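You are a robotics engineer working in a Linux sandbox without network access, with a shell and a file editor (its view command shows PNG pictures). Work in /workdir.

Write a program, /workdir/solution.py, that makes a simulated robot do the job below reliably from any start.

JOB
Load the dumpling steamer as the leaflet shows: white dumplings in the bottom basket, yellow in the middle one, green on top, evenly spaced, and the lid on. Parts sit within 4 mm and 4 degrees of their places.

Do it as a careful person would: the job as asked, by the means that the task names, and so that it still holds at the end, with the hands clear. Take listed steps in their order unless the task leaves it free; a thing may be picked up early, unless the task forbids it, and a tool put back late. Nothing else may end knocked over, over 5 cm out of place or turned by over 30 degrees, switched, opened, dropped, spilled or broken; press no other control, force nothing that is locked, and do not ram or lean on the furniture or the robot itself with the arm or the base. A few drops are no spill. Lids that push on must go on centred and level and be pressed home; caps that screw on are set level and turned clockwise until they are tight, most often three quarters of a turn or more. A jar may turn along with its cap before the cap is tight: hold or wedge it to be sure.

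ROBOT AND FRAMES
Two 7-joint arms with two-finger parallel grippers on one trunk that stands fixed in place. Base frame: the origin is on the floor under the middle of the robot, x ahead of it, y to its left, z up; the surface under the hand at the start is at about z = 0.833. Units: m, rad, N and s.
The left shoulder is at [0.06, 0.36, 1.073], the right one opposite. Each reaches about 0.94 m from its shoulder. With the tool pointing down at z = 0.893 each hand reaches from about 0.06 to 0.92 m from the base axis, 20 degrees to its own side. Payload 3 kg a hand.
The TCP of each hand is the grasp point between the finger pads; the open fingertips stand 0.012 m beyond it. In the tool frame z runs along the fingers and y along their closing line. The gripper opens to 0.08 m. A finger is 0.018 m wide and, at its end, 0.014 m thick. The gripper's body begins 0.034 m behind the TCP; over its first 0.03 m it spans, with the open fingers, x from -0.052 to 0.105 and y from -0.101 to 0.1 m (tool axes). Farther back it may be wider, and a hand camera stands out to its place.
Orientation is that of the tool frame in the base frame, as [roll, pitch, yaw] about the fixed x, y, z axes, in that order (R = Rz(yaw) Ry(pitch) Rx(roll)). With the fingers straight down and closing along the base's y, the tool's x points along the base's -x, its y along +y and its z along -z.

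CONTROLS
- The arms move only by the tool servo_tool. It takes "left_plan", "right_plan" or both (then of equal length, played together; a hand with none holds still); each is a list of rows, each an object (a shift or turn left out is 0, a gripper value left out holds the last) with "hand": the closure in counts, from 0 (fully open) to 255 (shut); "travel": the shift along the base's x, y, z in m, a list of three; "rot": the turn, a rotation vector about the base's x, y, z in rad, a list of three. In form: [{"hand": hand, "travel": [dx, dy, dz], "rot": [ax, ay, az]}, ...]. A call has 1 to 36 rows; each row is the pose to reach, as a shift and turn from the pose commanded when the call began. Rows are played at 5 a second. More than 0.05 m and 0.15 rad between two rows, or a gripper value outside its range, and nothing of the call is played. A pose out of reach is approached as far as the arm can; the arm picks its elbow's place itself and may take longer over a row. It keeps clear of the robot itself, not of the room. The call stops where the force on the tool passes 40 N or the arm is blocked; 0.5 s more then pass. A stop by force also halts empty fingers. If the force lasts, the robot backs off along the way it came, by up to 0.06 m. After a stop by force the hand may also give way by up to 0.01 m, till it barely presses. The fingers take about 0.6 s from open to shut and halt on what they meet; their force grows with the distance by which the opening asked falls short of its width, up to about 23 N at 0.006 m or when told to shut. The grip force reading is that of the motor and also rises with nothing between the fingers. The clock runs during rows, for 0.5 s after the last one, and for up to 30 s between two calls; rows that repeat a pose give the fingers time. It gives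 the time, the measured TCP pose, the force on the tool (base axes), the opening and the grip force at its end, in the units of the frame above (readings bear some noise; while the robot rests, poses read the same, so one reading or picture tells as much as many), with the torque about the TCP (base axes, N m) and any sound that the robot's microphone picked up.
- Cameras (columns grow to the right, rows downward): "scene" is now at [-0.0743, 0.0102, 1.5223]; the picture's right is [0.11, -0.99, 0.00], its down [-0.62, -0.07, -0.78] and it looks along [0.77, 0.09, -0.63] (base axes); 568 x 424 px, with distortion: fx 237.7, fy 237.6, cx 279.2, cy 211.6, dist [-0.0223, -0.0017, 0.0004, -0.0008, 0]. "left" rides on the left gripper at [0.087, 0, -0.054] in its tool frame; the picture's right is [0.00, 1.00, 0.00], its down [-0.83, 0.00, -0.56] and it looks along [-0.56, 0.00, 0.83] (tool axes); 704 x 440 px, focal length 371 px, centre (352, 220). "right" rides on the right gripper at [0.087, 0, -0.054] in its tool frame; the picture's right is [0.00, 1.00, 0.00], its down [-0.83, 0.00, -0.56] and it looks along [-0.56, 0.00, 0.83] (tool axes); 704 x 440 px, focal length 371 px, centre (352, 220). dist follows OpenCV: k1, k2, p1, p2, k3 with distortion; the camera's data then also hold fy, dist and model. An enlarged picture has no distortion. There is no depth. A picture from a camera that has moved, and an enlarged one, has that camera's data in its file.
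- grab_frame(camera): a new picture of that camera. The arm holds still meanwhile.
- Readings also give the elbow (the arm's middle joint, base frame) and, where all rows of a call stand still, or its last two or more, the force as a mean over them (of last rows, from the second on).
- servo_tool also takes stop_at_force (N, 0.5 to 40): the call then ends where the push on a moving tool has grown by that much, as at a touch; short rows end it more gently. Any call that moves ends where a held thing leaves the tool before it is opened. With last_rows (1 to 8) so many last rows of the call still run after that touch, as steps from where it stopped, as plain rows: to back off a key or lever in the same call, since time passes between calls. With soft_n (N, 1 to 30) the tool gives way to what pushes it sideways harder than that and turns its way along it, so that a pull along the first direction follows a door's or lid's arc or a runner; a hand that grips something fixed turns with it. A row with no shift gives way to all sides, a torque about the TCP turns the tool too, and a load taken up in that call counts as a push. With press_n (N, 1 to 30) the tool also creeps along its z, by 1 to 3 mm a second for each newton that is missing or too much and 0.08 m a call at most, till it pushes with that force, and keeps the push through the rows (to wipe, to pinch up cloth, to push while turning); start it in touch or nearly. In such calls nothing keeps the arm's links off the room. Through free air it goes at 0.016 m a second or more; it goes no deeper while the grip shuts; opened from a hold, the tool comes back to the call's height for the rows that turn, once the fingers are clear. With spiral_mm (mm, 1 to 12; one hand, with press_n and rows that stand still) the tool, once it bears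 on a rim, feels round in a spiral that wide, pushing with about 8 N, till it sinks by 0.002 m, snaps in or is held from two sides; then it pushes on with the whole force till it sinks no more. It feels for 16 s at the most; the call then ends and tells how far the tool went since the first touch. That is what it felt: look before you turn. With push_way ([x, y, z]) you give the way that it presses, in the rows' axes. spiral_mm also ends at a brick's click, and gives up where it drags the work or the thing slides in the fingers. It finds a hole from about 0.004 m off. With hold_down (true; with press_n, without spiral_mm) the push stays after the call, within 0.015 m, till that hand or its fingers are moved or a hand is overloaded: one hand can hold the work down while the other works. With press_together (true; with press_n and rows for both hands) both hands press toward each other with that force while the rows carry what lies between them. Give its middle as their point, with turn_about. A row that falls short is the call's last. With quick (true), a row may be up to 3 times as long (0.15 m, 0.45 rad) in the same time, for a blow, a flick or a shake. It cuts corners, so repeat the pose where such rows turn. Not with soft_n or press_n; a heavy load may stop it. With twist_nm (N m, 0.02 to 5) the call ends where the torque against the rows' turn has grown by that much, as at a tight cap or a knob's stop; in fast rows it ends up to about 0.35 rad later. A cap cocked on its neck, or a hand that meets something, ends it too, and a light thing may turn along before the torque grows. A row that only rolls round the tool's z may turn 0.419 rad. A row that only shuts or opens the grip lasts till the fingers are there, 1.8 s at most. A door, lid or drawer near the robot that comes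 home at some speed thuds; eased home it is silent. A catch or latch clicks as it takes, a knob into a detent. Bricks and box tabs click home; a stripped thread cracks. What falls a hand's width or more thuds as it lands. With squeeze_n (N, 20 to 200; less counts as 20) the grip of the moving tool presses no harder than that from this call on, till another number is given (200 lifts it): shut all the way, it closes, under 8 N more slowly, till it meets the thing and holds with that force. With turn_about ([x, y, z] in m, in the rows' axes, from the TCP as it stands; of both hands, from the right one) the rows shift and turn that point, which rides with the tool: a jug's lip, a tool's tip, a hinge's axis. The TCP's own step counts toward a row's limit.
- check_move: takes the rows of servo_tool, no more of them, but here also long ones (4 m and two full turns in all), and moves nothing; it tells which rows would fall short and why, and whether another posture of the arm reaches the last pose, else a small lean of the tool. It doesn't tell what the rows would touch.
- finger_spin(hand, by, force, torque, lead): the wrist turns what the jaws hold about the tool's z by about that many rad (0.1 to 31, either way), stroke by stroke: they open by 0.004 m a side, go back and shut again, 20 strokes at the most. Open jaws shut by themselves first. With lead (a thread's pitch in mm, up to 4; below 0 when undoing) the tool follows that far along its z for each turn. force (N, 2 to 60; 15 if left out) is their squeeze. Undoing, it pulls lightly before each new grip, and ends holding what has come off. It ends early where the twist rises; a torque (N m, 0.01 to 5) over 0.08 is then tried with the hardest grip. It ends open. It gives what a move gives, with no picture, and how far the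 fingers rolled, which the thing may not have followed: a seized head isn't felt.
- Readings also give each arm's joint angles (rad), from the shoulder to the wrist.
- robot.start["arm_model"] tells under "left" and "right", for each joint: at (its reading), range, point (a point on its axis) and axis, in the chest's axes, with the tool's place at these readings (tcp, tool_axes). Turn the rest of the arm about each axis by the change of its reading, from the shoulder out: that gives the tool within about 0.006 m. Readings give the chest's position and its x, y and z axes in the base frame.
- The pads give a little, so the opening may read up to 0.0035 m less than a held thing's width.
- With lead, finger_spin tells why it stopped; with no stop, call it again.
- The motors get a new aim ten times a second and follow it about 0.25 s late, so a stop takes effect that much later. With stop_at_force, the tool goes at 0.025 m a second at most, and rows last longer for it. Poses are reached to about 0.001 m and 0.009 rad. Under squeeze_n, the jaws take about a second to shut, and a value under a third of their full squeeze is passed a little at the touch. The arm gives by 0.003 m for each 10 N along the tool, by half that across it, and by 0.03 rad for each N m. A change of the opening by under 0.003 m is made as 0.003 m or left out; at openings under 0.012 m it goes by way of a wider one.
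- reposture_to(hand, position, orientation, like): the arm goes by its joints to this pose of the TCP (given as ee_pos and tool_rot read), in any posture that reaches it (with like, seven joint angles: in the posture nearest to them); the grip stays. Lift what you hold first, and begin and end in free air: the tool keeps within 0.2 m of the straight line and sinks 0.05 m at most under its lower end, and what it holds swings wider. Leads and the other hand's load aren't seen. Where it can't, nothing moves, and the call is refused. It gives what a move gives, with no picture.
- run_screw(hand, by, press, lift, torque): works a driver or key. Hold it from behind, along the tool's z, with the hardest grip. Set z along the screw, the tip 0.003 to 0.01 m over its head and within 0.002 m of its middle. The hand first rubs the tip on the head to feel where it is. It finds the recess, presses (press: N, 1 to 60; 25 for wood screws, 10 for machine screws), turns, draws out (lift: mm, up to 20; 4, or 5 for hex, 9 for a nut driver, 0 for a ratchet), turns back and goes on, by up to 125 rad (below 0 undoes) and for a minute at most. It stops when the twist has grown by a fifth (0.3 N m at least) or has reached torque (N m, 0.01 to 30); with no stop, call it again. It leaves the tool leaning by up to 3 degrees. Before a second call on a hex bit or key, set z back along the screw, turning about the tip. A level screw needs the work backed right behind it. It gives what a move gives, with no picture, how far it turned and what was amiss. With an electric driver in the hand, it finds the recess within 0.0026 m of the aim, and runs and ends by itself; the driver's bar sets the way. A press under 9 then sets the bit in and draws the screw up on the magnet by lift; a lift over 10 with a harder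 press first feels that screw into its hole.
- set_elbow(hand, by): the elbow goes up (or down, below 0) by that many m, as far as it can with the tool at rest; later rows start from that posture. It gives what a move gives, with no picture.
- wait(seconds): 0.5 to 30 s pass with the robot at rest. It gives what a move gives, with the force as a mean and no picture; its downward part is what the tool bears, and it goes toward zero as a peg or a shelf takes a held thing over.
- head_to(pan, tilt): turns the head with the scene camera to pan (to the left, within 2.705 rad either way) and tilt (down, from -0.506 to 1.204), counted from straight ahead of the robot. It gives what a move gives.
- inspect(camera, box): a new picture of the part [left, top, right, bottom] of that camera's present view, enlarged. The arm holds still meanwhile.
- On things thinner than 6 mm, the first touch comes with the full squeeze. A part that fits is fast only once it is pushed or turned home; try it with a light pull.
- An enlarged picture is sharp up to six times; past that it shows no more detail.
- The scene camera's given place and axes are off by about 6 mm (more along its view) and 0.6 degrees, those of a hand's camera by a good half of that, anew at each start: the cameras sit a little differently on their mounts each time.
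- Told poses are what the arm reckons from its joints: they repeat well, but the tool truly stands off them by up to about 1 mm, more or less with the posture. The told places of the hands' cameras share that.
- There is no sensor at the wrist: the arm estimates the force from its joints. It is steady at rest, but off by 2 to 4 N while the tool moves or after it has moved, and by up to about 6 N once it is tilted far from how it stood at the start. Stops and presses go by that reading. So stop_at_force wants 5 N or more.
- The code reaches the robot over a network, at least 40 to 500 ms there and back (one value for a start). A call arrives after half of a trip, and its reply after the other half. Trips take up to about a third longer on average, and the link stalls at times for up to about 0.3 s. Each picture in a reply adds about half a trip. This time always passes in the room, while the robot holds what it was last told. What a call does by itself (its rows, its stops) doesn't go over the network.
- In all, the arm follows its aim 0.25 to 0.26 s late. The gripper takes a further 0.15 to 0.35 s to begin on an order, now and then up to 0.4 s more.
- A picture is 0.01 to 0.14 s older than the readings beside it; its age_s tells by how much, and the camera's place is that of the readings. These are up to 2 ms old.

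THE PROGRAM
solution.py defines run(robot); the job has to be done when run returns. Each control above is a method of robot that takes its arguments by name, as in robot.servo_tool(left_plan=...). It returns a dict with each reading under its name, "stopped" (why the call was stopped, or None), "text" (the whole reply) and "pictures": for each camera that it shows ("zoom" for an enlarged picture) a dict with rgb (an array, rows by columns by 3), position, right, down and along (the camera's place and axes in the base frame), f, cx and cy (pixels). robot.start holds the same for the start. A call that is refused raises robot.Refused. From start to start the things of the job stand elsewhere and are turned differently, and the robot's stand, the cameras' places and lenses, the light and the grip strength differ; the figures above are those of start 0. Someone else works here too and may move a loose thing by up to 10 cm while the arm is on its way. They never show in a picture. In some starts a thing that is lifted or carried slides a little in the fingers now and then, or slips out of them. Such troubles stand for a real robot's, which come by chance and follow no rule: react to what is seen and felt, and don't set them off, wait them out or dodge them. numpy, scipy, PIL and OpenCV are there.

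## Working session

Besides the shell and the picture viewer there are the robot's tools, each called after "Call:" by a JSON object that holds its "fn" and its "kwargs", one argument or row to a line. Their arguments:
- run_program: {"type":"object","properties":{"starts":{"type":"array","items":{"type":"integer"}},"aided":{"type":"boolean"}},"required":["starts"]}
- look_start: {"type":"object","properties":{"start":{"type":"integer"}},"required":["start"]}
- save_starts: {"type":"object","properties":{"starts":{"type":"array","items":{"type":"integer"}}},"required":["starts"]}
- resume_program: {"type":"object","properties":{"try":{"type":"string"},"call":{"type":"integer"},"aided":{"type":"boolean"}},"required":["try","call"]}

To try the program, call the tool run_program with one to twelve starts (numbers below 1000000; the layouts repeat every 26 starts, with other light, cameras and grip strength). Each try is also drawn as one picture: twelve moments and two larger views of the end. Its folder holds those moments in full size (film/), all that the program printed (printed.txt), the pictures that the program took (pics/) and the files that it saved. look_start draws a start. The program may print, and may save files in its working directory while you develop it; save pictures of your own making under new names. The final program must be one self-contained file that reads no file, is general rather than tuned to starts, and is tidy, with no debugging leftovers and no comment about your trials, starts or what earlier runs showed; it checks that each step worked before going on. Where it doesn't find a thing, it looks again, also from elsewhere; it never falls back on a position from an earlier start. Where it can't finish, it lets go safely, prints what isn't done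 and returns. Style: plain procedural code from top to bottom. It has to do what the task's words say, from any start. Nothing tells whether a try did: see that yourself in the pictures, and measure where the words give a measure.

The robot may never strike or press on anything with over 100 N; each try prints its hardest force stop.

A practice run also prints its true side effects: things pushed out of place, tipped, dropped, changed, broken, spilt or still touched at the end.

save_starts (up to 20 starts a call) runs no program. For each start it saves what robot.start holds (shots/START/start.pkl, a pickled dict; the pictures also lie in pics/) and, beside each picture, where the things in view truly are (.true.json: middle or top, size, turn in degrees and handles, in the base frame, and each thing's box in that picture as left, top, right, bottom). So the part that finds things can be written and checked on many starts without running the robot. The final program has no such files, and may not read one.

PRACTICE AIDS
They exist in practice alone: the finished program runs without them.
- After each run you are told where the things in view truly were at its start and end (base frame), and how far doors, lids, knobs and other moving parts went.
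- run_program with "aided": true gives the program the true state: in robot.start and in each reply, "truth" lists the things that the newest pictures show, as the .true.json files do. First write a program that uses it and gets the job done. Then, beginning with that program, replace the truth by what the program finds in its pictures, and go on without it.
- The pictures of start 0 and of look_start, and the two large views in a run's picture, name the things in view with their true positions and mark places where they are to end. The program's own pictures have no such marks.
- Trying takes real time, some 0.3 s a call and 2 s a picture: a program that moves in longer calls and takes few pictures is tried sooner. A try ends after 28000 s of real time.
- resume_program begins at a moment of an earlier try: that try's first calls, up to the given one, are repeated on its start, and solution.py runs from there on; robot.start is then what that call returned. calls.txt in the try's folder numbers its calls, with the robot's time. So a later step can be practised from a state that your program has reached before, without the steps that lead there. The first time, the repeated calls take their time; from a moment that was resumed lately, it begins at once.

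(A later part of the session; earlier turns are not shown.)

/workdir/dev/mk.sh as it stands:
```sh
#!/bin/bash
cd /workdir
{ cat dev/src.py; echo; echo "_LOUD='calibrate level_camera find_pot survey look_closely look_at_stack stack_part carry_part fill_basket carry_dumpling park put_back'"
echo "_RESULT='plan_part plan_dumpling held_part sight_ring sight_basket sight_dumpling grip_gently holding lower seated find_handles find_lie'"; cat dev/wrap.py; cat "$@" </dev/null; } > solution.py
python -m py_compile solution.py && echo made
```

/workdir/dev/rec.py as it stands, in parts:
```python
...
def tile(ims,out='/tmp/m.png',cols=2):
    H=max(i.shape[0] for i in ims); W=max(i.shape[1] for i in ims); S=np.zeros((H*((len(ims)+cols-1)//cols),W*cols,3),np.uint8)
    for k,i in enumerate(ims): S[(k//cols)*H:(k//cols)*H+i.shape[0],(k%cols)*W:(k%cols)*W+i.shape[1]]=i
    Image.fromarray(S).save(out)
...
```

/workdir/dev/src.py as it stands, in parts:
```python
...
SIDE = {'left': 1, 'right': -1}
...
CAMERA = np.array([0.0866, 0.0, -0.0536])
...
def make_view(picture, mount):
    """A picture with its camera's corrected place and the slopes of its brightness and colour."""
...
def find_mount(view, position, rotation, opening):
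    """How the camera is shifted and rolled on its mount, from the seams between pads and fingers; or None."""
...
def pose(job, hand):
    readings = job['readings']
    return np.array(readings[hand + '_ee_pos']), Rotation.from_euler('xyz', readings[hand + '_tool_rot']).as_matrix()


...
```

```bash
cd /workdir; sed -n 690,980p dev/src.py
```

```text
    let_go(job, hand, width)


# ---------------------------------------------------------------- looking

def look(job, hand):
    """A view from a hand camera. Its told place is off by a fixed shift, which shows against the tool's pose."""
    picture, camera = job['robot'].grab_frame(camera=hand)['pictures'][hand], job['cameras'][hand]
    here, facing = pose(job, hand)
    camera['shifts'].append(picture['position'] - here - facing @ CAMERA)
    return make_view({**picture, 'position': picture['position'] - np.median(camera['shifts'], 0)}, camera['mount'])


def calibrate(job, hand):
    """Finds how a camera sits on its mount by looking at the fingers."""
    for _ in range(3):
        mount = find_mount(look(job, hand), *pose(job, hand), job['readings'][hand + '_opening'])
        if mount is not None:
            job['cameras'][hand]['mount'] = mount
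            return True
        here, facing = pose(job, hand)
        move(job, hand, here + 0.02 * UP, turn(0.4 * UP) @ facing)
    return False


def level_camera(job, hand):
    """Finds how a camera is tipped: a thing seen from above at two turns of the hand has to be found at one place."""
    for thing in sorted(job['things'], key=lambda thing: apart(thing['centre'], SHOULDER[hand]))[:3]:
        point, seen, levers = thing['centre'], [], []
        for aside in (-1.5, 1.5):
            rotation = tool(bearing(hand, point) + SIDE[hand] * (aside - np.pi / 4), -CAMERA_TILT)
            travel(job, hand, point + 0.33 * UP - rotation @ CAMERA, rotation)
            view, (here, facing) = look(job, hand), pose(job, hand)
            found = nearest(find_dumplings(view, point, 0.02) if thing['kind'] in COLOURS
                            else find_rings(view, thing['kind'], point, 0.02), point, 0.012)
            if found is not None:
                seen.append(on_plane(view, project(view, found['centre']), point))
                levers.append(np.cross(view['axes'].T[:2], point - here)[:, :2].T)
        if len(seen) == 2 and apart(*seen) < 0.012:
            tip = np.r_[np.linalg.lstsq(levers[1] - levers[0], (seen[0] - seen[1])[:2], rcond=0.1)[0], 0]
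            job['cameras'][hand]['mount'] += np.r_[np.cross(tip, view['axes'].T @ facing @ CAMERA), tip]
            return


def look_at(job, hand, centre, distance, slant=0.15, attempt=0):
    """A near view of a point, by this hand or else the other; each further attempt is from another side."""
    yaws, tilts = np.meshgrid(YAWS[::2], np.linspace(-0.7, 0.3, 11))
    rotations = tool(yaws.ravel(), tilts.ravel())
    sights = rotations @ [-np.sin(0.43), 0, np.cos(0.43)]
    positions = centre - distance * sights - rotations @ CAMERA
    for hand in sorted(SIDE, key=lambda side: side != hand):
        aside = wrist_turn(hand, positions, rotations) - SIDE[hand] * (0.8, -0.8, 2.2, -2.2)[attempt % 4]
        score = merit(job, hand, positions, rotations, 0.08, {'centre': centre}, 0.025)
        score -= 0.02 * abs(np.arccos(-sights[:, 2]) - slant) + (0.008 if attempt else 0.002) * abs(aside)
        best = score.argmax()
        if np.isfinite(score[best]) and travel(job, hand, positions[best], rotations[best]):
            break
    return look(job, hand)


def behind_stack(job, view, point):
    for top in job['stack'][-1:]:
        rise = min(1, (top['centre'][2] - point[2]) / (view['eye'][2] - point[2]))
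        return apart(point + np.linspace(0, rise, 30)[:, None] * (view['eye'] - point), top['centre']).min() < 0.08
    return False


def overlaps(thing, other):
    return apart(thing['centre'], other['centre']) < sum(0.012 if t['kind'] in COLOURS else 0.06 for t in (thing, other))


def notice(job, view, kinds):
    """Brings the list of loose things up to date with what a view shows of those kinds."""
    middle = on_plane(view, view['middle'], TABLE * UP) * [1, 1, 0]
    half = min(0.38, view['eye'][2] - TABLE)
    found = find_dumplings(view, middle + (TABLE + WAIST + 0.005) * UP, half) if 'white' in kinds else []
    for dumpling in found:
        height = max(dumpling['centre'][2], surface(job, dumpling['centre']) + WAIST)
        dumpling['centre'] = on_plane(view, project(view, dumpling['centre']), height * UP)
    found += [ring for kind in HEIGHT if kind in kinds
              for ring in find_rings(view, kind, middle + (TABLE + HEIGHT[kind]) * UP, half)
              if ring['support'] > 0.45 and kind_of_ring(view, ring['centre']) == kind]
    found = [thing for thing in found if not behind_stack(job, view, thing['centre'])
             and not any(overlaps(thing, other) and other['support'] > thing['support'] for other in found)
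             and all(apart(thing['centre'], spot) > 0.012 for spot in job['mistakes'])]
    for thing in job['things']:
        pixel = project(view, thing['centre'])
        margin = view['f'] * (0.03 if thing['kind'] in COLOURS else 0.085) / length(thing['centre'] - view['eye'])
        plain = (in_picture(view, pixel, margin) and pixel[1] + margin < 330 and thing['kind'] in kinds
                 and abs(thing['centre'] - middle)[:2].max() < half and not behind_stack(job, view, thing['centre']))
        if not plain and not any(overlaps(thing, new) for new in found):
            found.append(thing)
    job['things'] = found


def loose(job, kind):
    return [thing for thing in job['things'] if thing['kind'] == kind]


def nearest(things, point, within):
    things = [thing for thing in things if apart(thing['centre'], point) < within]
    return min(things, key=lambda thing: apart(thing['centre'], point), default=None)


def survey(job, kind, wanted):
    """Looks over the table, from one place after another, till it knows of as many things of a kind as wanted."""
    middle = job['stack'][0]['centre'][1] if job['stack'] else 0.0
    hands = ('left', 'right') if kind in ('pot', 'basket') else ('right', 'left')
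    for x, aside, yaw in ((0.6, 0.2, 0.0), (0.5, 0.03, 0.0), (0.66, 0.36, 0.5), (0.6, 0.33, -0.5)):
        for hand in hands:
            travel(job, hand, np.array([x, middle + SIDE[hand] * aside, 1.17]), tool(-SIDE[hand] * yaw))
            view = look(job, hand)
            notice(job, view, COLOURS + ('basket', 'lid') + ('pot',) * (not job['stack']))
            dumplings = [thing['centre'] for thing in job['things'] if thing['kind'] in COLOURS]
            if hand == 'right' and dumplings:
                job['board'] = find_board(view, np.median(dumplings, 0)) or job['board']
            if len(loose(job, kind)) >= wanted:
                return True
    job['mistakes'] = []
    return bool(loose(job, kind))


def measure_dumpling(job, hand, view, dumpling, floor, height_slack):
    """Adds the axis to a dumpling that is seen from near. Till its crown shows, it is looked at from aside."""
    views = [view]
    for attempt in range(3):
        centre, axis = dumpling['centre'], UP
        for _ in range(2):
            middle = centre + 0.0025 * axis
            axis, crown = find_crown(views[0], middle)
            axis = UP if axis[2] > np.cos(0.16) else axis
            centre, support = fit_outline(views, middle - 0.0025 * axis, axis, [0.01, 0.01, height_slack])
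        if crown > (0.3 if axis[2] > 0.9 else 0.42):
            break
        if attempt < 2:
            views.insert(0, look_at(job, hand, dumpling['centre'], 0.17, 0.6, attempt))
    else:
        support, centre, axis = find_lie(views[::-1], dumpling['centre'], floor)
    dumpling.update(centre=centre, axis=axis, support=support, view=view)


def look_closely(job, hand, thing, failures):
    """Looks at a loose thing from near, after a failure from elsewhere; gives it as it is now, or None if it is gone."""
    dumpling = thing['kind'] in COLOURS
    for attempt in (failures, failures + 1):
        view = look_at(job, hand, thing['centre'], 0.16 if dumpling else 0.22, 0.15 + 0.25 * (attempt % 2), attempt)
        notice(job, view, COLOURS + (() if dumpling else (thing['kind'],)))
        found = nearest(loose(job, thing['kind']), thing['centre'], 0.03)
        if found is None and dumpling and dumpling_colour(view, thing['centre']) == thing['kind']:
            found = dict(thing)
            job['things'].append(found)
        if found is not None and found is not thing and length(found['centre'] - view['eye']) < 0.3:
            if dumpling:
                measure_dumpling(job, hand, view, found, surface(job, found['centre']), 0.006)
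            if found['support'] > (0.5 if dumpling else 0.6):
                return found
    job['things'] = [other for other in job['things'] if apart(other['centre'], thing['centre']) > 0.03]
    job['mistakes'].append(thing['centre'])
    return None


def look_at_stack(job, hand, kind=None, wanted=0):
    """Measures the stack's top anew, with what lies in it; looks again if that is fewer dumplings than wanted.

    Given a kind, a part of that kind that is found to lie on the stack becomes its top.
    """
    seen = False
    for attempt in range(4):
        top = job['stack'][-1]
        seat = top['centre'] + (HEIGHT[kind] - FOOT) * UP if kind else top['centre']
        view = look_at(job, hand, seat, 0.2 + 0.06 * (attempt > 1 and not seen), 0.15, attempt)
        old = find_rings(view, top['kind'], top['centre'], 0.12, 0.05)[:1]
        new = find_rings(view, kind, seat, 0.12, 0.05)[:1] if kind else []
        ring = max(old + new, key=lambda ring: ring['support'], default=None)
        if ring is None or ring['support'] < 0.6:
            continue
        if old and ring is old[0]:
            shift = (ring['centre'] - top['centre']) * [1, 1, 0]
            for part in job['stack']:
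                part['centre'] = part['centre'] + shift
        else:
            job['stack'].append(ring)
        seen, job['inside'] = True, []
        if ring['kind'] == 'basket':
            waist = ring['centre'] + (WAIST - FLOOR) * UP
            for dumpling in find_dumplings(view, waist, 0.055, 0.001, 0.35):
                if apart(dumpling['centre'], waist) < 0.055:
                    measure_dumpling(job, hand, view, dumpling, waist[2] - WAIST, 0.001)
                    job['inside'] += [dumpling] * int(dumpling['support'] > 0.35)
        if len(job['inside']) >= wanted:
            break
    return seen


def find_pot(job):
    """Finds the pot, and the direction of its handles from two views that agree."""
    angles = []
    for attempt in range(5):
        if not loose(job, 'pot') and not survey(job, 'pot', 1):
            return False
        pot = max(loose(job, 'pot'), key=lambda thing: thing['support'])
        view = look_at(job, 'left' if pot['centre'][1] > -0.1 else 'right', pot['centre'], 0.22, 0.15, attempt)
        job['things'] = [thing for thing in job['things'] if thing['kind'] != 'pot']
        for pot in find_rings(view, 'pot', pot['centre'], 0.1)[:1]:
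            angle = find_handles(view, pot)
            agreeing = [other for other in angles if abs(wrap(other - angle, np.pi)) < 0.03]
            if agreeing:
                pot['centre'][2] = TABLE + HEIGHT['pot']
                pot['grain'] = job['handles'] = angle + wrap(agreeing[0] - angle, np.pi) / 2
                job['stack'] = [pot]
                return True
            angles.append(angle)
            job['things'].append(pot)
    return False


# ---------------------------------------------------------------- baskets and lid

def part_grips(part):
    """The grips on a part, in its own frame: a basket by its wall, the lid by its knob."""
    if part['kind'] == 'basket':
        yaws, tilts, sides = (a.ravel() for a in np.meshgrid(YAWS, np.radians([0, -7, 7, -14, 14]), [-1, 1]))
        rotations = tool(yaws, tilts)
        return 0.069 * sides[:, None] * rotations[..., 1] - 0.018 * UP - 0.004 * rotations[..., 2], rotations, tilts
    yaws, tilts = (a.ravel() for a in np.meshgrid(YAWS, np.radians([-50, -44, -37, -30, -20, 0, 20])))
    rotations = tool(yaws, tilts)
    return KNOB * UP - 0.0065 * rotations[..., 2], rotations, tilts / 3


def seat_of(job, kind):
    """Where the next part belongs: on the top rim, as near to the pot's axis as its play allows."""
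    top, pot = job['stack'][-1]['centre'], job['stack'][0]['centre']
    return top + ((pot - top) * [1, 1, 0]).clip(-0.0007, 0.0007) + (HEIGHT[kind] - FOOT) * UP


def plan_part(job, parts):
    """The best part, hand, grip and turn; a part that can't be turned into line at once is turned part of the way."""
    best, plan = -np.inf, None
    for part in parts:
        kind, period = part['kind'], 2 * np.pi / GRAIN_FOLD[part['kind']]
        offsets, rotations, tilts = part_grips(part)
        seat, lean = seat_of(job, kind), leaning(part['axis'])
        needed = wrap(job['handles'] - part['grain'] - 0.3, period) + 0.3
        for hand in SIDE:
            picks = merit(job, hand, part['centre'] + offsets @ lean.T, lean @ rotations, OPEN[kind], part, 0.015)
            usable = np.flatnonzero(np.isfinite(picks))
            for angle in (needed, needed - np.sign(needed) * period, needed / 2, 0.0) if len(usable) else ():
                spin = turn(angle * UP)
                puts = merit(job, hand, seat + offsets[usable] @ spin.T, spin @ rotations[usable], OPEN[kind],
                             {'centre': seat}, 0.015)
                score = picks[usable] + puts - 0.01 * abs(tilts[usable]) - 0.002 * abs(angle - needed)
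                score -= 0.1 * abs(wrap(angle - needed, period)) + 0.05 * apart(part['centre'], seat * [0.8, 1, 1])
                if score.max() > best:
                    best, i = score.max(), usable[score.argmax()]
                    plan = {'hand': hand, 'part': part, 'offset': offsets[i], 'rotation': rotations[i], 'spin': spin}
    return plan


def sight_ring(job, hand, ring, offset, rotation):
    """Goes to just above a grip on a ring; gives how far off the ring is seen from there, or None if it is gone."""
    if not travel(job, hand, ring['centre'] + offset + 0.07 * UP, rotation):
        return None
    lean = 0.05 if ring['axis'][2] < 0.9995 else 1e-4
    found = fit_ring(look(job, hand), ring['kind'], ring['centre'], [0.02, 0.02, 0.005, lean, lean])
    there = found['support'] > 0.42 and apart(found['centre'], ring['centre']) < 0.007
    return (found['centre'] - ring['centre']) * [1, 1, 0] if there else None


def held_part(job, hand, kind, grip):
    """The centre and axis of the held part in the tool frame: those of grip, unless it is seen to have slid or swung."""
    view, (here, facing) = look(job, hand), pose(job, hand)
    fits = [fit_ring(view, kind, here + facing @ grip[0] - sag * UP, [0.002, 0.002, 0.004, 0.03, 0.03], True)
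            for sag in np.linspace(0, SLIDE, 7)]
    ring = max(fits, key=lambda fit: plainness(view, fit))
    centre, axis = facing.T @ (ring['centre'] - here), facing.T @ ring['axis']
    sag = (grip[0] - centre) @ grip[1]
    if plainness(view, ring) < 0.2:
        return grip
    return (centre, axis) if length(axis - grip[1]) > 0.05 else (grip[0] - sag * (sag > 0.002) * grip[1], grip[1])


def carry_part(job, plan):
    """Takes a basket or the lid and seats it on the stack; one that won't seat goes back where it was.

    Seat and part are both sighted from the same place above the grip, so that the camera's errors cancel.
    The fingers open once the foot is in the rim below and before it bears, as a push would shake the stack.
    """
    hand, part, kind = plan['hand'], plan['part'], plan['part']['kind']
    lean, seat, put = leaning(part['axis']), seat_of(job, kind), plan['spin'] @ plan['rotation']
    on_stack = apart(part['centre'], seat) < 0.05
    set_opening(job, hand, OPEN[kind])
```

```bash
cd /workdir; sed -n 980,1260p dev/src.py; cat dev/wrap.py; cat dev/rec.py
```

```text
    set_opening(job, hand, OPEN[kind])
    seat_shift = None if on_stack else sight_ring(job, hand, job['stack'][-1], plan['spin'] @ plan['offset'], put)
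    shift = sight_ring(job, hand, part, lean @ plan['offset'], lean @ plan['rotation'])
    if shift is None or (seat_shift is None and not on_stack):
        return
    seat, centre = seat + (shift if on_stack else seat_shift), part['centre'] + shift
    if (lower(job, hand, centre + lean @ plan['offset'], lean @ plan['rotation']) > 0.004
            or not 0.0025 < set_opening(job, hand, 0.0) < 0.028):
        let_go(job, hand, OPEN[kind])
        return
    origin = pose(job, hand)
    grip = (origin[1].T @ (centre - origin[0]), plan['rotation'].T @ UP)
    grip[0][1] = -plan['offset'] @ plan['rotation'][:, 1]
    job['things'] = [thing for thing in job['things'] if thing is not part]
    job['load'] = {'kind': kind, 'ball': np.r_[grip[0] + (0.075 - HEIGHT[kind] - SLIDE) * grip[1], 0.075]}
    above = seat - put @ grip[0] + (0.02 + SLIDE) * UP
    if lift(job, hand, 0.02) and holding(job, hand) and travel(job, hand, above, put):
        for nudge in np.vstack([np.zeros((2, 3)), 0.0025 * circle(4)]):
            grip = held_part(job, hand, kind, grip)
            put = leaning(put @ grip[1]).T @ put
            if lower(job, hand, seat + nudge - put @ grip[0] + HOVER * UP, put) < 0.0025 and holding(job, hand):
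                let_go(job, hand, OPEN[kind])
                return
            if not (lift(job, hand, 0.018) and holding(job, hand)):
                break
    put_back(job, hand, origin, OPEN[kind])


def seated(job, corrections):
    """Whether the top part sits level and right down on the one below, centred and in line with it and with the pot."""
    pot, below, top = job['stack'][0], job['stack'][-2], job['stack'][-1]
    seat, period = seat_of({'stack': job['stack'][:-1]}, top['kind']), 2 * np.pi / GRAIN_FOLD[top['kind']]
    play, twist = 0.0018 + 0.0005 * corrections, 0.03 + 0.01 * corrections
    return (abs(top['centre'][2] - seat[2]) < 0.003 and top['axis'][2] > np.cos(0.035)
            and apart(top['centre'], seat) < play and apart(top['centre'], pot['centre']) < play + 0.0007
            and abs(wrap(top['grain'] - pot['grain'], period)) < twist
            and abs(wrap(top['grain'] - below['grain'], period)) < twist + 0.015)


def stack_part(job, kind):
    """Puts a basket or the lid on the stack, with its slats or weave in line with the handles."""
    count, corrections = len(job['stack']) + 1, 0
    for failures in range(8):
        if len(job['stack']) < count:
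            plan = survey(job, kind, 1) and plan_part(job, loose(job, kind))
            part = plan and look_closely(job, plan['hand'], plan['part'], failures)
            plan = part and plan_part(job, [part])
            if not plan or not look_at_stack(job, plan['hand'], kind) or len(job['stack']) == count:
                continue
        else:
            corrections += 1
            job['inside'] = []
            plan = plan_part(job, [job['stack'].pop()])
        if not plan:
            return False
        carry_part(job, plan)
        if not look_at_stack(job, plan['hand'], kind):
            return False
        if len(job['stack']) == count and seated(job, corrections):
            job['stack'][-1]['centre'][2] = job['stack'][-2]['centre'][2] + HEIGHT[kind] - FOOT
            return True
    return False


# ---------------------------------------------------------------- dumplings

def dumpling_grips(job, hand, dumpling, opening):
    """For each tilt to the dumpling's axis and each depth of grip: the merit and rotation of the best yaw."""
    yaws, tilts, depths = np.meshgrid(YAWS, TILTS, DEPTHS, indexing='ij')
    rotations = leaning(dumpling['axis']) @ tool(yaws, tilts)
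    positions = dumpling['centre'] - depths[..., None] * rotations[..., 2]
    level = (abs(rotations[..., 2, 1]) < 0.1) & (rotations[..., 2, 2] < -0.55)
    score = np.full(yaws.shape, -np.inf)
    score[level] = merit(job, hand, positions[level], rotations[level], opening, dumpling, 0.004)
    score -= 0.01 * abs(rotations[..., 2, 1]) + 0.001 * abs(tilts) + 30 * (depths - DEPTHS[0]) ** 2
    best = score.argmax(0)
    return score.max(0), np.take_along_axis(rotations, best[None, :, :, None, None], 0)[0]


def best_carry(picks, puts):
    """The best grip that does for taking up and for putting down: merit, both rotations, depth."""
    both = picks[0] + puts[0]
    best = np.unravel_index(both.argmax(), both.shape)
    return {'merit': both[best], 'pick': picks[1][best], 'put': puts[1][best], 'depth': DEPTHS[best[1]]}


def places(job):
    """The three places in the top basket, as dumplings' centres."""
    top, pot = job['stack'][-1]['centre'], job['stack'][0]['centre']
    middle = top + (pot - top) * [0.5, 0.5, 0] + (WAIST - FLOOR) * UP
    return middle + PLACE_RADIUS * spokes(job['handles'] + PLACE_ANGLES)


def resting_spots(job, dumpling):
    """Free flat spots among the things on the table that both hands come near to, on the board if possible."""
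    pot = job['stack'][0]['centre']
    spots = level_grid(pot * [1, 1, 0], 0.3, 0.01).reshape(-1, 3)
    inside = inside_board(job, spots)
    spots[:, 2] = surface(job, spots) + WAIST
    room = np.min([apart(spots, np.array([x, y, 0])) - outer for x, y, _, outer, _ in obstacles(job, None)], 0)
    stretch = np.max([apart(spots, shoulder) for shoulder in SHOULDER.values()], 0)
    score = room.clip(0, 0.075) - (stretch - 0.72).clip(0) + 0.03 * (inside > 0) - 0.1 * apart(spots, dumpling['centre'])
    score[(room < 0.04) | ((inside < 0.024) & (inside > -0.045)) | (spots[:, 0] < job['front'] + 0.02)] = -np.inf
    chosen = []
    while len(chosen) < 6 and np.isfinite(score.max()):
        chosen.append(spots[score.argmax()])
        score[apart(spots, chosen[-1]) < 0.035] = -np.inf
    return chosen


def plan_righting(job, dumpling):
    """A carry to a free spot that rolls a toppled dumpling towards upright, as far as the hand can tilt."""
    yaws, tilts = (a.ravel() for a in np.meshgrid(YAWS, RIGHTING_TILTS))
    rotations = tool(yaws, tilts)
    offsets = -DEPTHS[0] * rotations[..., 2]
    askew = abs(rotations[..., 1] @ dumpling['axis'])
    lean = np.arctan2(spokes(yaws) @ dumpling['axis'], dumpling['axis'][2])
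    remaining = abs(wrap((lean + tilts)[:, None] - tilts))
    best, plan = -np.inf, None
    for hand in SIDE:
        picks = merit(job, hand, dumpling['centre'] + offsets, rotations, OPEN['dumpling'], dumpling, 0.004)
        picks = np.where(askew < 0.35, picks - 0.04 * askew, -np.inf)
        for spot in resting_spots(job, dumpling) if np.isfinite(picks.max()) else ():
            target = spot + (LYING_WAIST - WAIST + 0.001) * UP
            puts = merit(job, hand, target + offsets, rotations, OPEN['dumpling'], {'centre': target}, 0.008)
            leeway = np.tile(np.isfinite(puts).reshape(-1, len(YAWS)).mean(0), len(RIGHTING_TILTS))
            score = picks[:, None] + puts + 0.007 * leeway - 0.02 * remaining.clip(0.4)
            if score.max() > best:
                best, (i, j) = score.max(), np.unravel_index(score.argmax(), score.shape)
                plan = {'hand': hand, 'dumpling': dumpling, 'pick': rotations[i], 'put': rotations[j],
                        'depth': DEPTHS[0], 'target': target, 'final': False}
    return plan


def plan_dumpling(job, dumplings, targets, looked_with=None):
    """The next carry: straight to a place if any hand can, else to a spot from which one can."""
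    if dumplings[0]['axis'][2] < 0.65:
        return plan_righting(job, dumplings[0])
    picks = {(hand, i): dumpling_grips(job, hand, dumpling, OPEN['dumpling'])
             for hand in SIDE for i, dumpling in enumerate(dumplings)}
    others = {**job, 'inside': [d for d in job['inside'] if not any(d is moved for moved in dumplings[:1])]}
    puts = {(hand, j): dumpling_grips(others, hand, {'centre': target, 'axis': UP}, OPEN['release'])
            for hand in SIDE for j, target in enumerate(targets)}
    carries = [[max(({**best_carry(picks[hand, i], puts[hand, j]), 'hand': hand, 'dumpling': dumpling, 'target': target}
                     for hand in SIDE), key=lambda carry: carry['merit'] + 0.002 * (carry['hand'] == looked_with))
                for j, target in enumerate(targets)] for i, dumpling in enumerate(dumplings)]
    merits = np.array([[max(carry['merit'], -1) for carry in row] for row in carries])
    i, j = max(zip(*linear_sum_assignment(-merits)), key=lambda pair: merits[pair])
    if merits[i, j] > -1:
        return {**carries[i][j], 'final': True}
    (hand, i), reachable = max(picks.items(), key=lambda item: item[1][0].max())
    for spot in resting_spots(job, dumplings[i]) if np.isfinite(reachable[0].max()) else ():
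        rests = {h: dumpling_grips(job, h, {'centre': spot, 'axis': UP}, OPEN['dumpling']) for h in SIDE}
        carry = best_carry(reachable, rests[hand])
        onward = max(best_carry(rests[h], grips)['merit'] for (h, _), grips in puts.items())
        if np.isfinite(carry['merit'] + onward):
            return {**carry, 'hand': hand, 'dumpling': dumplings[i], 'target': spot, 'final': False}
    return None


def grip_gently(job, hand):
    """Closes on a dumpling in two steps: to just short of it, then by the least step that the fingers make."""
    width = OPEN['touch']
    for _ in range(3):
        opening = set_opening(job, hand, width)
        if abs(opening - OPEN['touch']) < 0.001:
            set_opening(job, hand, opening - 0.0022)
            return True
        width += np.clip(OPEN['touch'] - opening, -0.0005, 0.0005)
        set_opening(job, hand, OPEN['release'])
    return False


def sight_basket(job, hand):
    """How far off the top basket is seen from where the hand is, or None if it is gone."""
    top = job['stack'][-1]['centre']
    rim = fit_ring(look(job, hand), 'basket', top, [0.004, 0.004, 0.001, 1e-4, 1e-4])
    return (rim['centre'] - top) * [1, 1, 0] if rim['support'] > 0.42 else None


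def sight_dumpling(job, hand, dumpling):
    """How far off a dumpling on the table is seen from where the hand is, or None if it is gone."""
    view, slack = look(job, hand), [0.01, 0.01, 0.004]
    centre, support = fit_outline([view], dumpling['centre'], dumpling['axis'], slack)
    if support < 0.45 or apart(centre, dumpling['centre']) > 0.006:
        return None
    return fit_outline([view, dumpling['view']], dumpling['centre'], dumpling['axis'], slack)[0] - dumpling['centre']


def carry_dumpling(job, plan):
    """Takes a dumpling and sets it down at the plan's target; True if it was let go there."""
    hand, dumpling, grip = plan['hand'], plan['dumpling'], plan['depth'] * UP
    in_basket = any(dumpling is other for other in job['inside'])
    width = OPEN['release'] if in_basket else OPEN['dumpling']
    position, target = dumpling['centre'] - plan['pick'] @ grip, plan['target'] - plan['put'] @ grip
    set_opening(job, hand, width)
    if not travel(job, hand, position + (0.075 if in_basket else 0.05) * UP, plan['pick']):
        return False
    shift = sight_basket(job, hand) if in_basket else sight_dumpling(job, hand, dumpling)
    if shift is None:
        return False
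    if lower(job, hand, position + shift, plan['pick']) > 0.004 or not grip_gently(job, hand):
        let_go(job, hand, width)
        return False
    origin = pose(job, hand)
    job['things'] = [thing for thing in job['things'] if thing is not dumpling]
    job['inside'] = [thing for thing in job['inside'] if thing is not dumpling]
    axis = plan['pick'].T @ dumpling['axis']
    job['load'] = {'kind': dumpling['kind'], 'centre': grip, 'axis': axis, 'ball': np.r_[grip + 0.011 * axis, 0.02]}
    above = target + (0.075 if plan['final'] else 0.04) * UP
    if lift(job, hand, 0.045) and holding(job, hand) and travel(job, hand, above, plan['put']) and holding(job, hand):
        shift = sight_basket(job, hand) if plan['final'] else np.zeros(3)
        if shift is not None and lower(job, hand, target + shift - 0.0005 * UP, plan['put']) < 0.005:
            let_go(job, hand, OPEN['release'])
            return True
    put_back(job, hand, origin, OPEN['release'])
    return False


def fill_basket(job, colour):
    """Brings three dumplings of a colour to their places in the top basket."""
    corrections, failures, outdated = 0, 0, True
    for _ in range(24):
        targets, strays = [], list(job['inside'])
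        play = min(0.0026 + 0.0003 * corrections, 0.004) - apart(job['stack'][-1]['centre'], job['stack'][0]['centre']) / 2
        for place in places(job):
            dumpling = nearest([d for d in strays if d['axis'] is UP], place, play)
            strays = [d for d in strays if d is not dumpling]
            targets += [place] * (dumpling is None)
        if not targets or failures > 8:
            return not targets
        if strays:
            corrections += 1
            plan = plan_dumpling(job, strays[:1], [min(targets, key=lambda place: apart(place, strays[0]['centre']))])
        else:
            if outdated or len(loose(job, colour)) < len(targets):
                survey(job, colour, len(targets))
            plan = loose(job, colour) and plan_dumpling(job, loose(job, colour), targets)
            if plan:
                hand = plan['hand']
                dumpling = look_closely(job, hand, plan['dumpling'], failures)
                plan = dumpling and plan_dumpling(job, [dumpling], [plan['target']] if plan['final'] else targets, hand)
        carried = bool(plan) and carry_dumpling(job, plan)
        placed = carried and plan['final']
        failures, outdated = 0 if carried else failures + 1, not placed
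        if not look_at_stack(job, plan['hand'] if plan else 'left', None, len(job['inside']) + placed):
            return False
    return False


# ---------------------------------------------------------------- the job

def run(robot):
    job = {'robot': robot, 'readings': robot.start, 'busy': set(SIDE), 'load': None,
           'cameras': {hand: {'shifts': [], 'mount': np.zeros(6)} for hand in SIDE},
           'things': [], 'mistakes': [], 'board': None, 'stack': [], 'handles': None, 'inside': [], 'front': None}
    steps = [(stack_part, 'basket'), (fill_basket, 'white'), (stack_part, 'basket'), (fill_basket, 'yellow'),
             (stack_part, 'basket'), (fill_basket, 'green'), (stack_part, 'lid')]
    if calibrate(job, 'left') and calibrate(job, 'right') and find_pot(job):
        survey(job, 'basket', 3)
        survey(job, 'lid', 1)
        level_camera(job, 'right')
        level_camera(job, 'left')
        job['front'] = min(thing['centre'][0] - (0.019 if thing['kind'] in COLOURS else 0.072)
                           for thing in job['things'] + job['stack'])
        while steps and steps[0][0](job, steps[0][1]):
            steps.pop(0)
    for hand in list(job['busy']):
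        park(job, hand)
    print('Not done: ' + ', '.join(what for _, what in steps) if steps else 'The steamer is loaded.')


# ================= debug wrapper
import pickle as _pk, time as _time, traceback as _tb
_D = {'n': 0, 'stack': [], 'rec': [], 'truth': None, 't': 0.0, 'job': None, 'f': None}
np.set_printoptions(precision=4, suppress=True, linewidth=220)
def _log(*a):
    _D['f'].write('%3d %6.1f %s%s\n' % (_D['n'], _D['t'], '  ' * len(_D['stack']), ' '.join(str(x) for x in a))); _D['f'].flush()
class _Proxy:
    def __init__(s, r): s.r = r; s.start = r.start; s.Refused = r.Refused
    def __getattr__(s, name):
        def call(**kw):
            _D['n'] += 1
            out = getattr(s.r, name)(**kw)
            _D['t'] = out.get('time_s', _D['t'])
            if 'truth' in out and name == 'grab_frame': _D['truth'] = out['truth']
            job = _D['job']
            _D['rec'].append({'n': _D['n'], 'name': name, 'stack': list(_D['stack']), 'kw': kw, 'out': {k: v for k, v in out.items() if k != 'pictures'},
                              'pics': {c: {k: v for k, v in p.items() if k != 'rgb'} for c, p in out.get('pictures', {}).items()},
                              'cams': {h: (c['mount'].copy(), list(c['shifts'])) for h, c in job['cameras'].items()} if job else {}, 'poses': {h: pose(job, h) for h in SIDE} if job else {}})
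            if name in ('servo_tool', 'wait'):
                h = 'left' if 'left_plan' in kw else 'right' if 'right_plan' in kw else _D.get('h', 'left'); _D['h'] = h
                R = Rotation.from_euler('xyz', out[h + '_tool_rot']).as_matrix()
                _log('.', name[:5], h, len(kw.get(h + '_plan', [])), np.array(out[h + '_ee_pos']), _desc(R), 'open %.1f ff %.1f' % (out[h + '_opening'] * 1e3, out[h + '_finger_force']),
                     'F', np.round(out[h + '_wrist_force'], 1), ('STOP ' + out['stopped'][:60]) if out['stopped'] else '', 'SHORT' if 'short' in out['text'] else '',
                     [l for l in out['text'].split('\n') if 'sound' in l or 'heard' in l] or '')
            else: _log('.', name, kw)
            return out
        return call
def _desc(R): return '%.0f/%.0f' % (np.degrees(np.arctan2(-R[0, 1], R[1, 1])), np.degrees(np.arcsin(-R[2, 0])))
def _tr(t):
    T = [x for x in _D['truth'] or [] if t['kind'] in x['name'] and apart(np.array(x['centre']), t['centre']) < 0.03]
    if not T: return ''
    off = 0.005 if t['kind'] in COLOURS else 0
    x = min(T, key=lambda x: length(np.array(x['centre']) - t['centre'] - (0.005 if off else -0.025) * UP))
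    z = x['centre'][2] - 0.005 if off else x['foot_top_z'][1] - (0.017 if t['kind'] == 'lid' else 0)
    return ' [err %s yaw %s tilt %s]' % (np.round((t['centre'] - np.r_[x['centre'][:2], z]) * 1e3, 1), x['yaw'], x['tilt'])
def _s(x):
    if isinstance(x, dict) and 'kind' in x:
        return '<%s %s lean %.1f sup %.2f%s%s>%s' % (x['kind'], x['centre'], np.degrees(np.arccos(min(1, x.get('axis', UP)[2]))), x.get('support', -1),
            ' grain %.1f' % np.degrees(x['grain']) if x.get('grain') is not None else '', ' crown %.2f' % x['crown'] if 'crown' in x else '', _tr(x))
    if isinstance(x, dict) and 'pick' in x: return 'PLAN %s %s pick %s put %s depth %.4f merit %.4f target %s final %s' % (x['hand'], _s(x['dumpling']), _desc(x['pick']), _desc(x['put']), x['depth'], x.get('merit', 0), x['target'], x['final'])
    if isinstance(x, dict) and 'spin' in x: return 'PLAN %s %s pick %s put %s' % (x['hand'], _s(x['part']), _desc(x['rotation']), _desc(x['spin'] @ x['rotation']))
    if isinstance(x, dict) and 'rgb' in x: return 'view'
    if isinstance(x, dict) and 'robot' in x: return ''
    if isinstance(x, (list, tuple)): return '(' + ', '.join(_s(y) for y in x) + ')' if len(x) < 4 else '[%d]' % len(x)
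    if isinstance(x, np.ndarray) and x.shape == (3, 3): return _desc(x)
    if isinstance(x, float): return '%.4f' % x
    return str(x)
def _wrap(name, quiet=False):
    f = globals()[name]
    def g(*a, **k):
        if a and isinstance(a[0], dict) and 'robot' in a[0] and _D['job'] is None: _D['job'] = a[0]
        if not quiet: _log('>', name, *[_s(x) for x in a if not name.startswith('plan')])
        _D['stack'].append(name); t0 = _time.process_time()
        try: r = f(*a, **k)
        finally: _D['stack'].pop()
        if not quiet or quiet == 1 or r is False: _log('<', name, _s(r), 'cpu %.1f' % (_time.process_time() - t0))
        job = _D['job']
        if name == 'look_at_stack':
            for t in job['stack'][-1:] + job['inside']: _log('      =', _s(t), ('off %.1f' % (1e3 * apart(places(job), t['centre']).min())) if t['kind'] in COLOURS else '')
        if name == 'survey':
            _log('      =', ' '.join('%s(%.3f,%.3f)' % (t['kind'][:3], *t['centre'][:2]) for t in job['things']), job['board'])
        if name == 'find_pot': _log('      =', [_s(t) for t in job['stack']], np.degrees(job['handles'] or 0))
        if name in ('calibrate', 'level_camera'): _log('      =', job['cameras'][a[1]]['mount'] * 1e3)
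        if name in ('fill_basket', 'stack_part'):
            T = [t for t in _D['truth'] or [] if 'board' not in t['name'] and apart(np.array(t['centre']), job['stack'][0]['centre']) < 0.07]
            _log('      TRUTH', [(t['name'][:9], t['centre'], t['yaw'], t['tilt']) for t in T])
        return r
    globals()[name] = g
for _n in _LOUD.split():
    if _n in globals(): _wrap(_n)
for _n in _RESULT.split():
    if _n in globals(): _wrap(_n, 1)
for _n in 'move travel'.split(): _wrap(_n, 2)
_run = run
def run(robot):
    _D['f'] = open('log.txt', 'w')
    try: _run(_Proxy(robot))
    except Exception: _log(_tb.format_exc()); print(_tb.format_exc()[-600:])
    _pk.dump(_D['rec'], open('rec.pkl', 'wb'))
    print('calls', _D['n'], 'time', _D['t'], 'cpu %.0f' % _time.process_time())
import sys,pickle,glob,numpy as np,cv2
sys.path.insert(0,'/workdir/dev')
import src
from src import *
from PIL import Image
np.set_printoptions(precision=4,suppress=True,linewidth=200)
_C={}
def folder(run): return glob.glob('/workdir/runs/%s'%(run.replace('_','_start') if '_' in run else run+'*'))[0]
def rec(run):
    if run not in _C: _C[run]={r['n']:r for r in pickle.load(open(folder(run)+'/rec.pkl','rb'))}
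    return _C[run]
def picfile(run,n):
    files=sorted([f for f in glob.glob(folder(run)+'/pics/*.png') if not f.split('/')[-1].startswith('000')],key=lambda f:int(f.split('/')[-1].split('_')[0]))
    ns=[k for k,r in rec(run).items() if r['pics']]
    return files[len(files)-len(ns)+ns.index(n)]
def getview(run,n):
    r=rec(run)[n]; (h,p),=r['pics'].items(); p=dict(p); p['rgb']=np.array(Image.open(picfile(run,n)).convert('RGB'))
    if 'cams' in r:
        m,sh=r['cams'][h]; p['position']=p['position']-np.median(sh+[p['position']-r['poses'][h][0]-r['poses'][h][1]@CAMERA],0)
    else: m=r['mounts'][h] if r['mounts'].get(h) is not None else np.zeros(6)
    v=make_view(p,m); v['pose']=r['poses'][h]; v['truth']=r['out'].get('truth'); v['hand']=h; v['pic']=p; v['stack']=r['stack']
    return v
def show(run,ns,out='/tmp/m.png',cols=2,w=704,rot=180):
    ims=[]
    for n in ns:
        rn,n=n if isinstance(n,tuple) else (run,n)
        f=picfile(rn,n); i=Image.open(f).convert('RGB').rotate(rot); i=np.array(i.resize((w,int(i.height*w/i.width)),Image.LANCZOS))
        cv2.putText(i,'%s:%d'%(rn,n),(5,20),0,0.6,(255,0,0),2); ims.append(i)
    tile(ims,out,cols)
def tile(ims,out='/tmp/m.png',cols=2):
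    H=max(i.shape[0] for i in ims); W=max(i.shape[1] for i in ims); S=np.zeros((H*((len(ims)+cols-1)//cols),W*cols,3),np.uint8)
    for k,i in enumerate(ims): S[(k//cols)*H:(k//cols)*H+i.shape[0],(k%cols)*W:(k%cols)*W+i.shape[1]]=i
    Image.fromarray(S).save(out)
def draw(v,pts,col=(255,0,0),im=None,s=2):
    if im is None: im=cv2.resize(v['rgb'].astype(np.uint8),None,fx=s,fy=s,interpolation=cv2.INTER_CUBIC)
    for u in project(v,pts).reshape(-1,2): cv2.circle(im,tuple(np.round((u+0.5)*s-0.5).clip(-9999,9999).astype(int).tolist()),1,col,-1)
    return im
def outline(v,c,axis=UP):
    body=np.concatenate([r*circle(60)+h*UP for r,h in DUMPLING])@leaning(axis).T
    return c+body[(project(v,c+body)@circle(60)[:,:2].T).argmax(0)]
if __name__=='__main__':
    show(sys.argv[1],[int(a) for a in sys.argv[4:]],cols=int(sys.argv[2]),w=int(sys.argv[3]))
```

```bash
cd /workdir; export OMP_NUM_THREADS=1 OPENBLAS_NUM_THREADS=1; ls shots/100 shots/100/pics; cat > dev/t60.py <<'E'
import sys,pickle,glob
sys.path.insert(0,'/workdir/dev')
from rec import *
rows=[]
for s in list(range(26))+list(range(100,160)):
    st=pickle.load(open('shots/%d/start.pkl'%s,'rb'))
    for h in SIDE:
        p=st['pictures'][h]
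        rgb=p['rgb'].astype(float)
        job={'readings':st}
        here,facing=pose(job,h)
        v=make_view({**p,'position':here+facing@CAMERA},np.zeros(6))
        m=find_mount(v,here,facing,st[h+'_opening'])
        g=cv2.cvtColor(p['rgb'],cv2.COLOR_RGB2GRAY).astype(np.float32)
        noise=np.median(abs(g-cv2.medianBlur(g,3)))
        sharp=np.quantile(abs(cv2.Laplacian(cv2.GaussianBlur(g,(0,0),0.7),cv2.CV_32F)),0.995)/g.mean()
        rows.append((s,h,rgb.mean(),(rgb.max(-1)>250).mean(),np.median(rgb.reshape(-1,3),0),np.std(g-cv2.GaussianBlur(g,(0,0),1)),sharp,m))
pickle.dump(rows,open('/tmp/rows.pkl','wb'))
print('mount None',[r[:2] for r in rows if r[-1] is None])
for k,name in ((2,'mean'),(3,'clip'),(5,'hf'),(6,'sharp')):
    rr=sorted(rows,key=lambda r:r[k])
    print(name,'low',[(r[0],r[1][0],round(float(r[k]),3)) for r in rr[:8]]); print(name,'high',[(r[0],r[1][0],round(float(r[k]),3)) for r in rr[-8:]])
M=np.array([r[-1] for r in rows if r[-1] is not None]); print(M.std(0)*1e3, abs(M).max(0)*1e3)
E
time python dev/t60.py
```

```text
shots/100:
pics
start.pkl

shots/100/pics:
000_left.json
000_left.png
000_left.true.json
000_right.json
000_right.png
000_right.true.json
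000_scene.json
000_scene.png
000_scene.true.json
mount None []
mean low [(19, 'l', 79.198), (133, 'r', 88.359), (19, 'r', 92.254), (159, 'r', 93.948), (123, 'l', 95.448), (134, 'l', 97.115), (0, 'l', 99.157), (149, 'l', 99.788)]
mean high [(18, 'r', 168.171), (102, 'r', 169.9), (116, 'l', 170.76), (129, 'l', 174.035), (143, 'r', 174.717), (132, 'r', 175.361), (106, 'l', 183.054), (141, 'r', 185.217)]
clip low [(0, 'r', 0.0), (1, 'l', 0.0), (9, 'l', 0.0), (10, 'l', 0.0), (16, 'l', 0.0), (19, 'r', 0.0), (100, 'l', 0.0), (101, 'l', 0.0)]
clip high [(147, 'l', 0.074), (5, 'l', 0.077), (144, 'l', 0.078), (116, 'l', 0.113), (129, 'l', 0.168), (154, 'l', 0.18), (106, 'l', 0.182), (141, 'r', 0.32)]
hf low [(133, 'r', 2.353), (108, 'r', 2.419), (159, 'l', 3.166), (122, 'r', 3.183), (117, 'r', 3.433), (107, 'l', 3.54), (9, 'l', 3.55), (116, 'r', 3.583)]
hf high [(25, 'l', 10.169), (130, 'l', 10.485), (152, 'l', 10.558), (16, 'r', 10.579), (138, 'l', 11.128), (11, 'l', 11.187), (153, 'l', 11.26), (2, 'l', 11.278)]
sharp low [(17, 'l', 0.222), (128, 'r', 0.222), (108, 'r', 0.229), (103, 'l', 0.236), (116, 'l', 0.236), (115, 'l', 0.239), (159, 'l', 0.24), (158, 'l', 0.249)]
sharp high [(15, 'r', 0.62), (135, 'l', 0.648), (123, 'l', 0.653), (0, 'l', 0.671), (20, 'r', 0.68), (149, 'l', 0.739), (16, 'r', 0.837), (19, 'l', 0.892)]
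[2.2676 2.0917 4.1622 0.     0.     4.2605] [ 6.8  5.2 12.1  0.   0.  10.4]
real	0m39.210s
user	0m38.282s
sys	0m1.823s
```

```bash
cd /workdir; export OMP_NUM_THREADS=1 OPENBLAS_NUM_THREADS=1; cat > dev/t61.py <<'E'
import sys
sys.path.insert(0,'/workdir/dev')
from rec import *
ims=[]
for s,h in ((141,'right'),(106,'left'),(154,'left'),(129,'left'),(116,'left'),(133,'right'),(108,'right'),(159,'right'),(159,'left'),(123,'left'),(153,'left'),(132,'right')):
    i=np.array(Image.open('shots/%d/pics/000_%s.png'%(s,h)).convert('RGB').resize((470,294),Image.LANCZOS))
    cv2.putText(i,'%d %s'%(s,h),(5,20),0,0.6,(255,0,0),2); ims.append(i)
tile(ims,cols=3)
E
python dev/t61.py; dev/mk.sh
```

```text
made
```

View /tmp/m.png

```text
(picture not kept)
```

```bash
cd /workdir; dev/mk.sh; ls runs | tail -3
```

```text
made
032_start47
032_start49
032_start51
```

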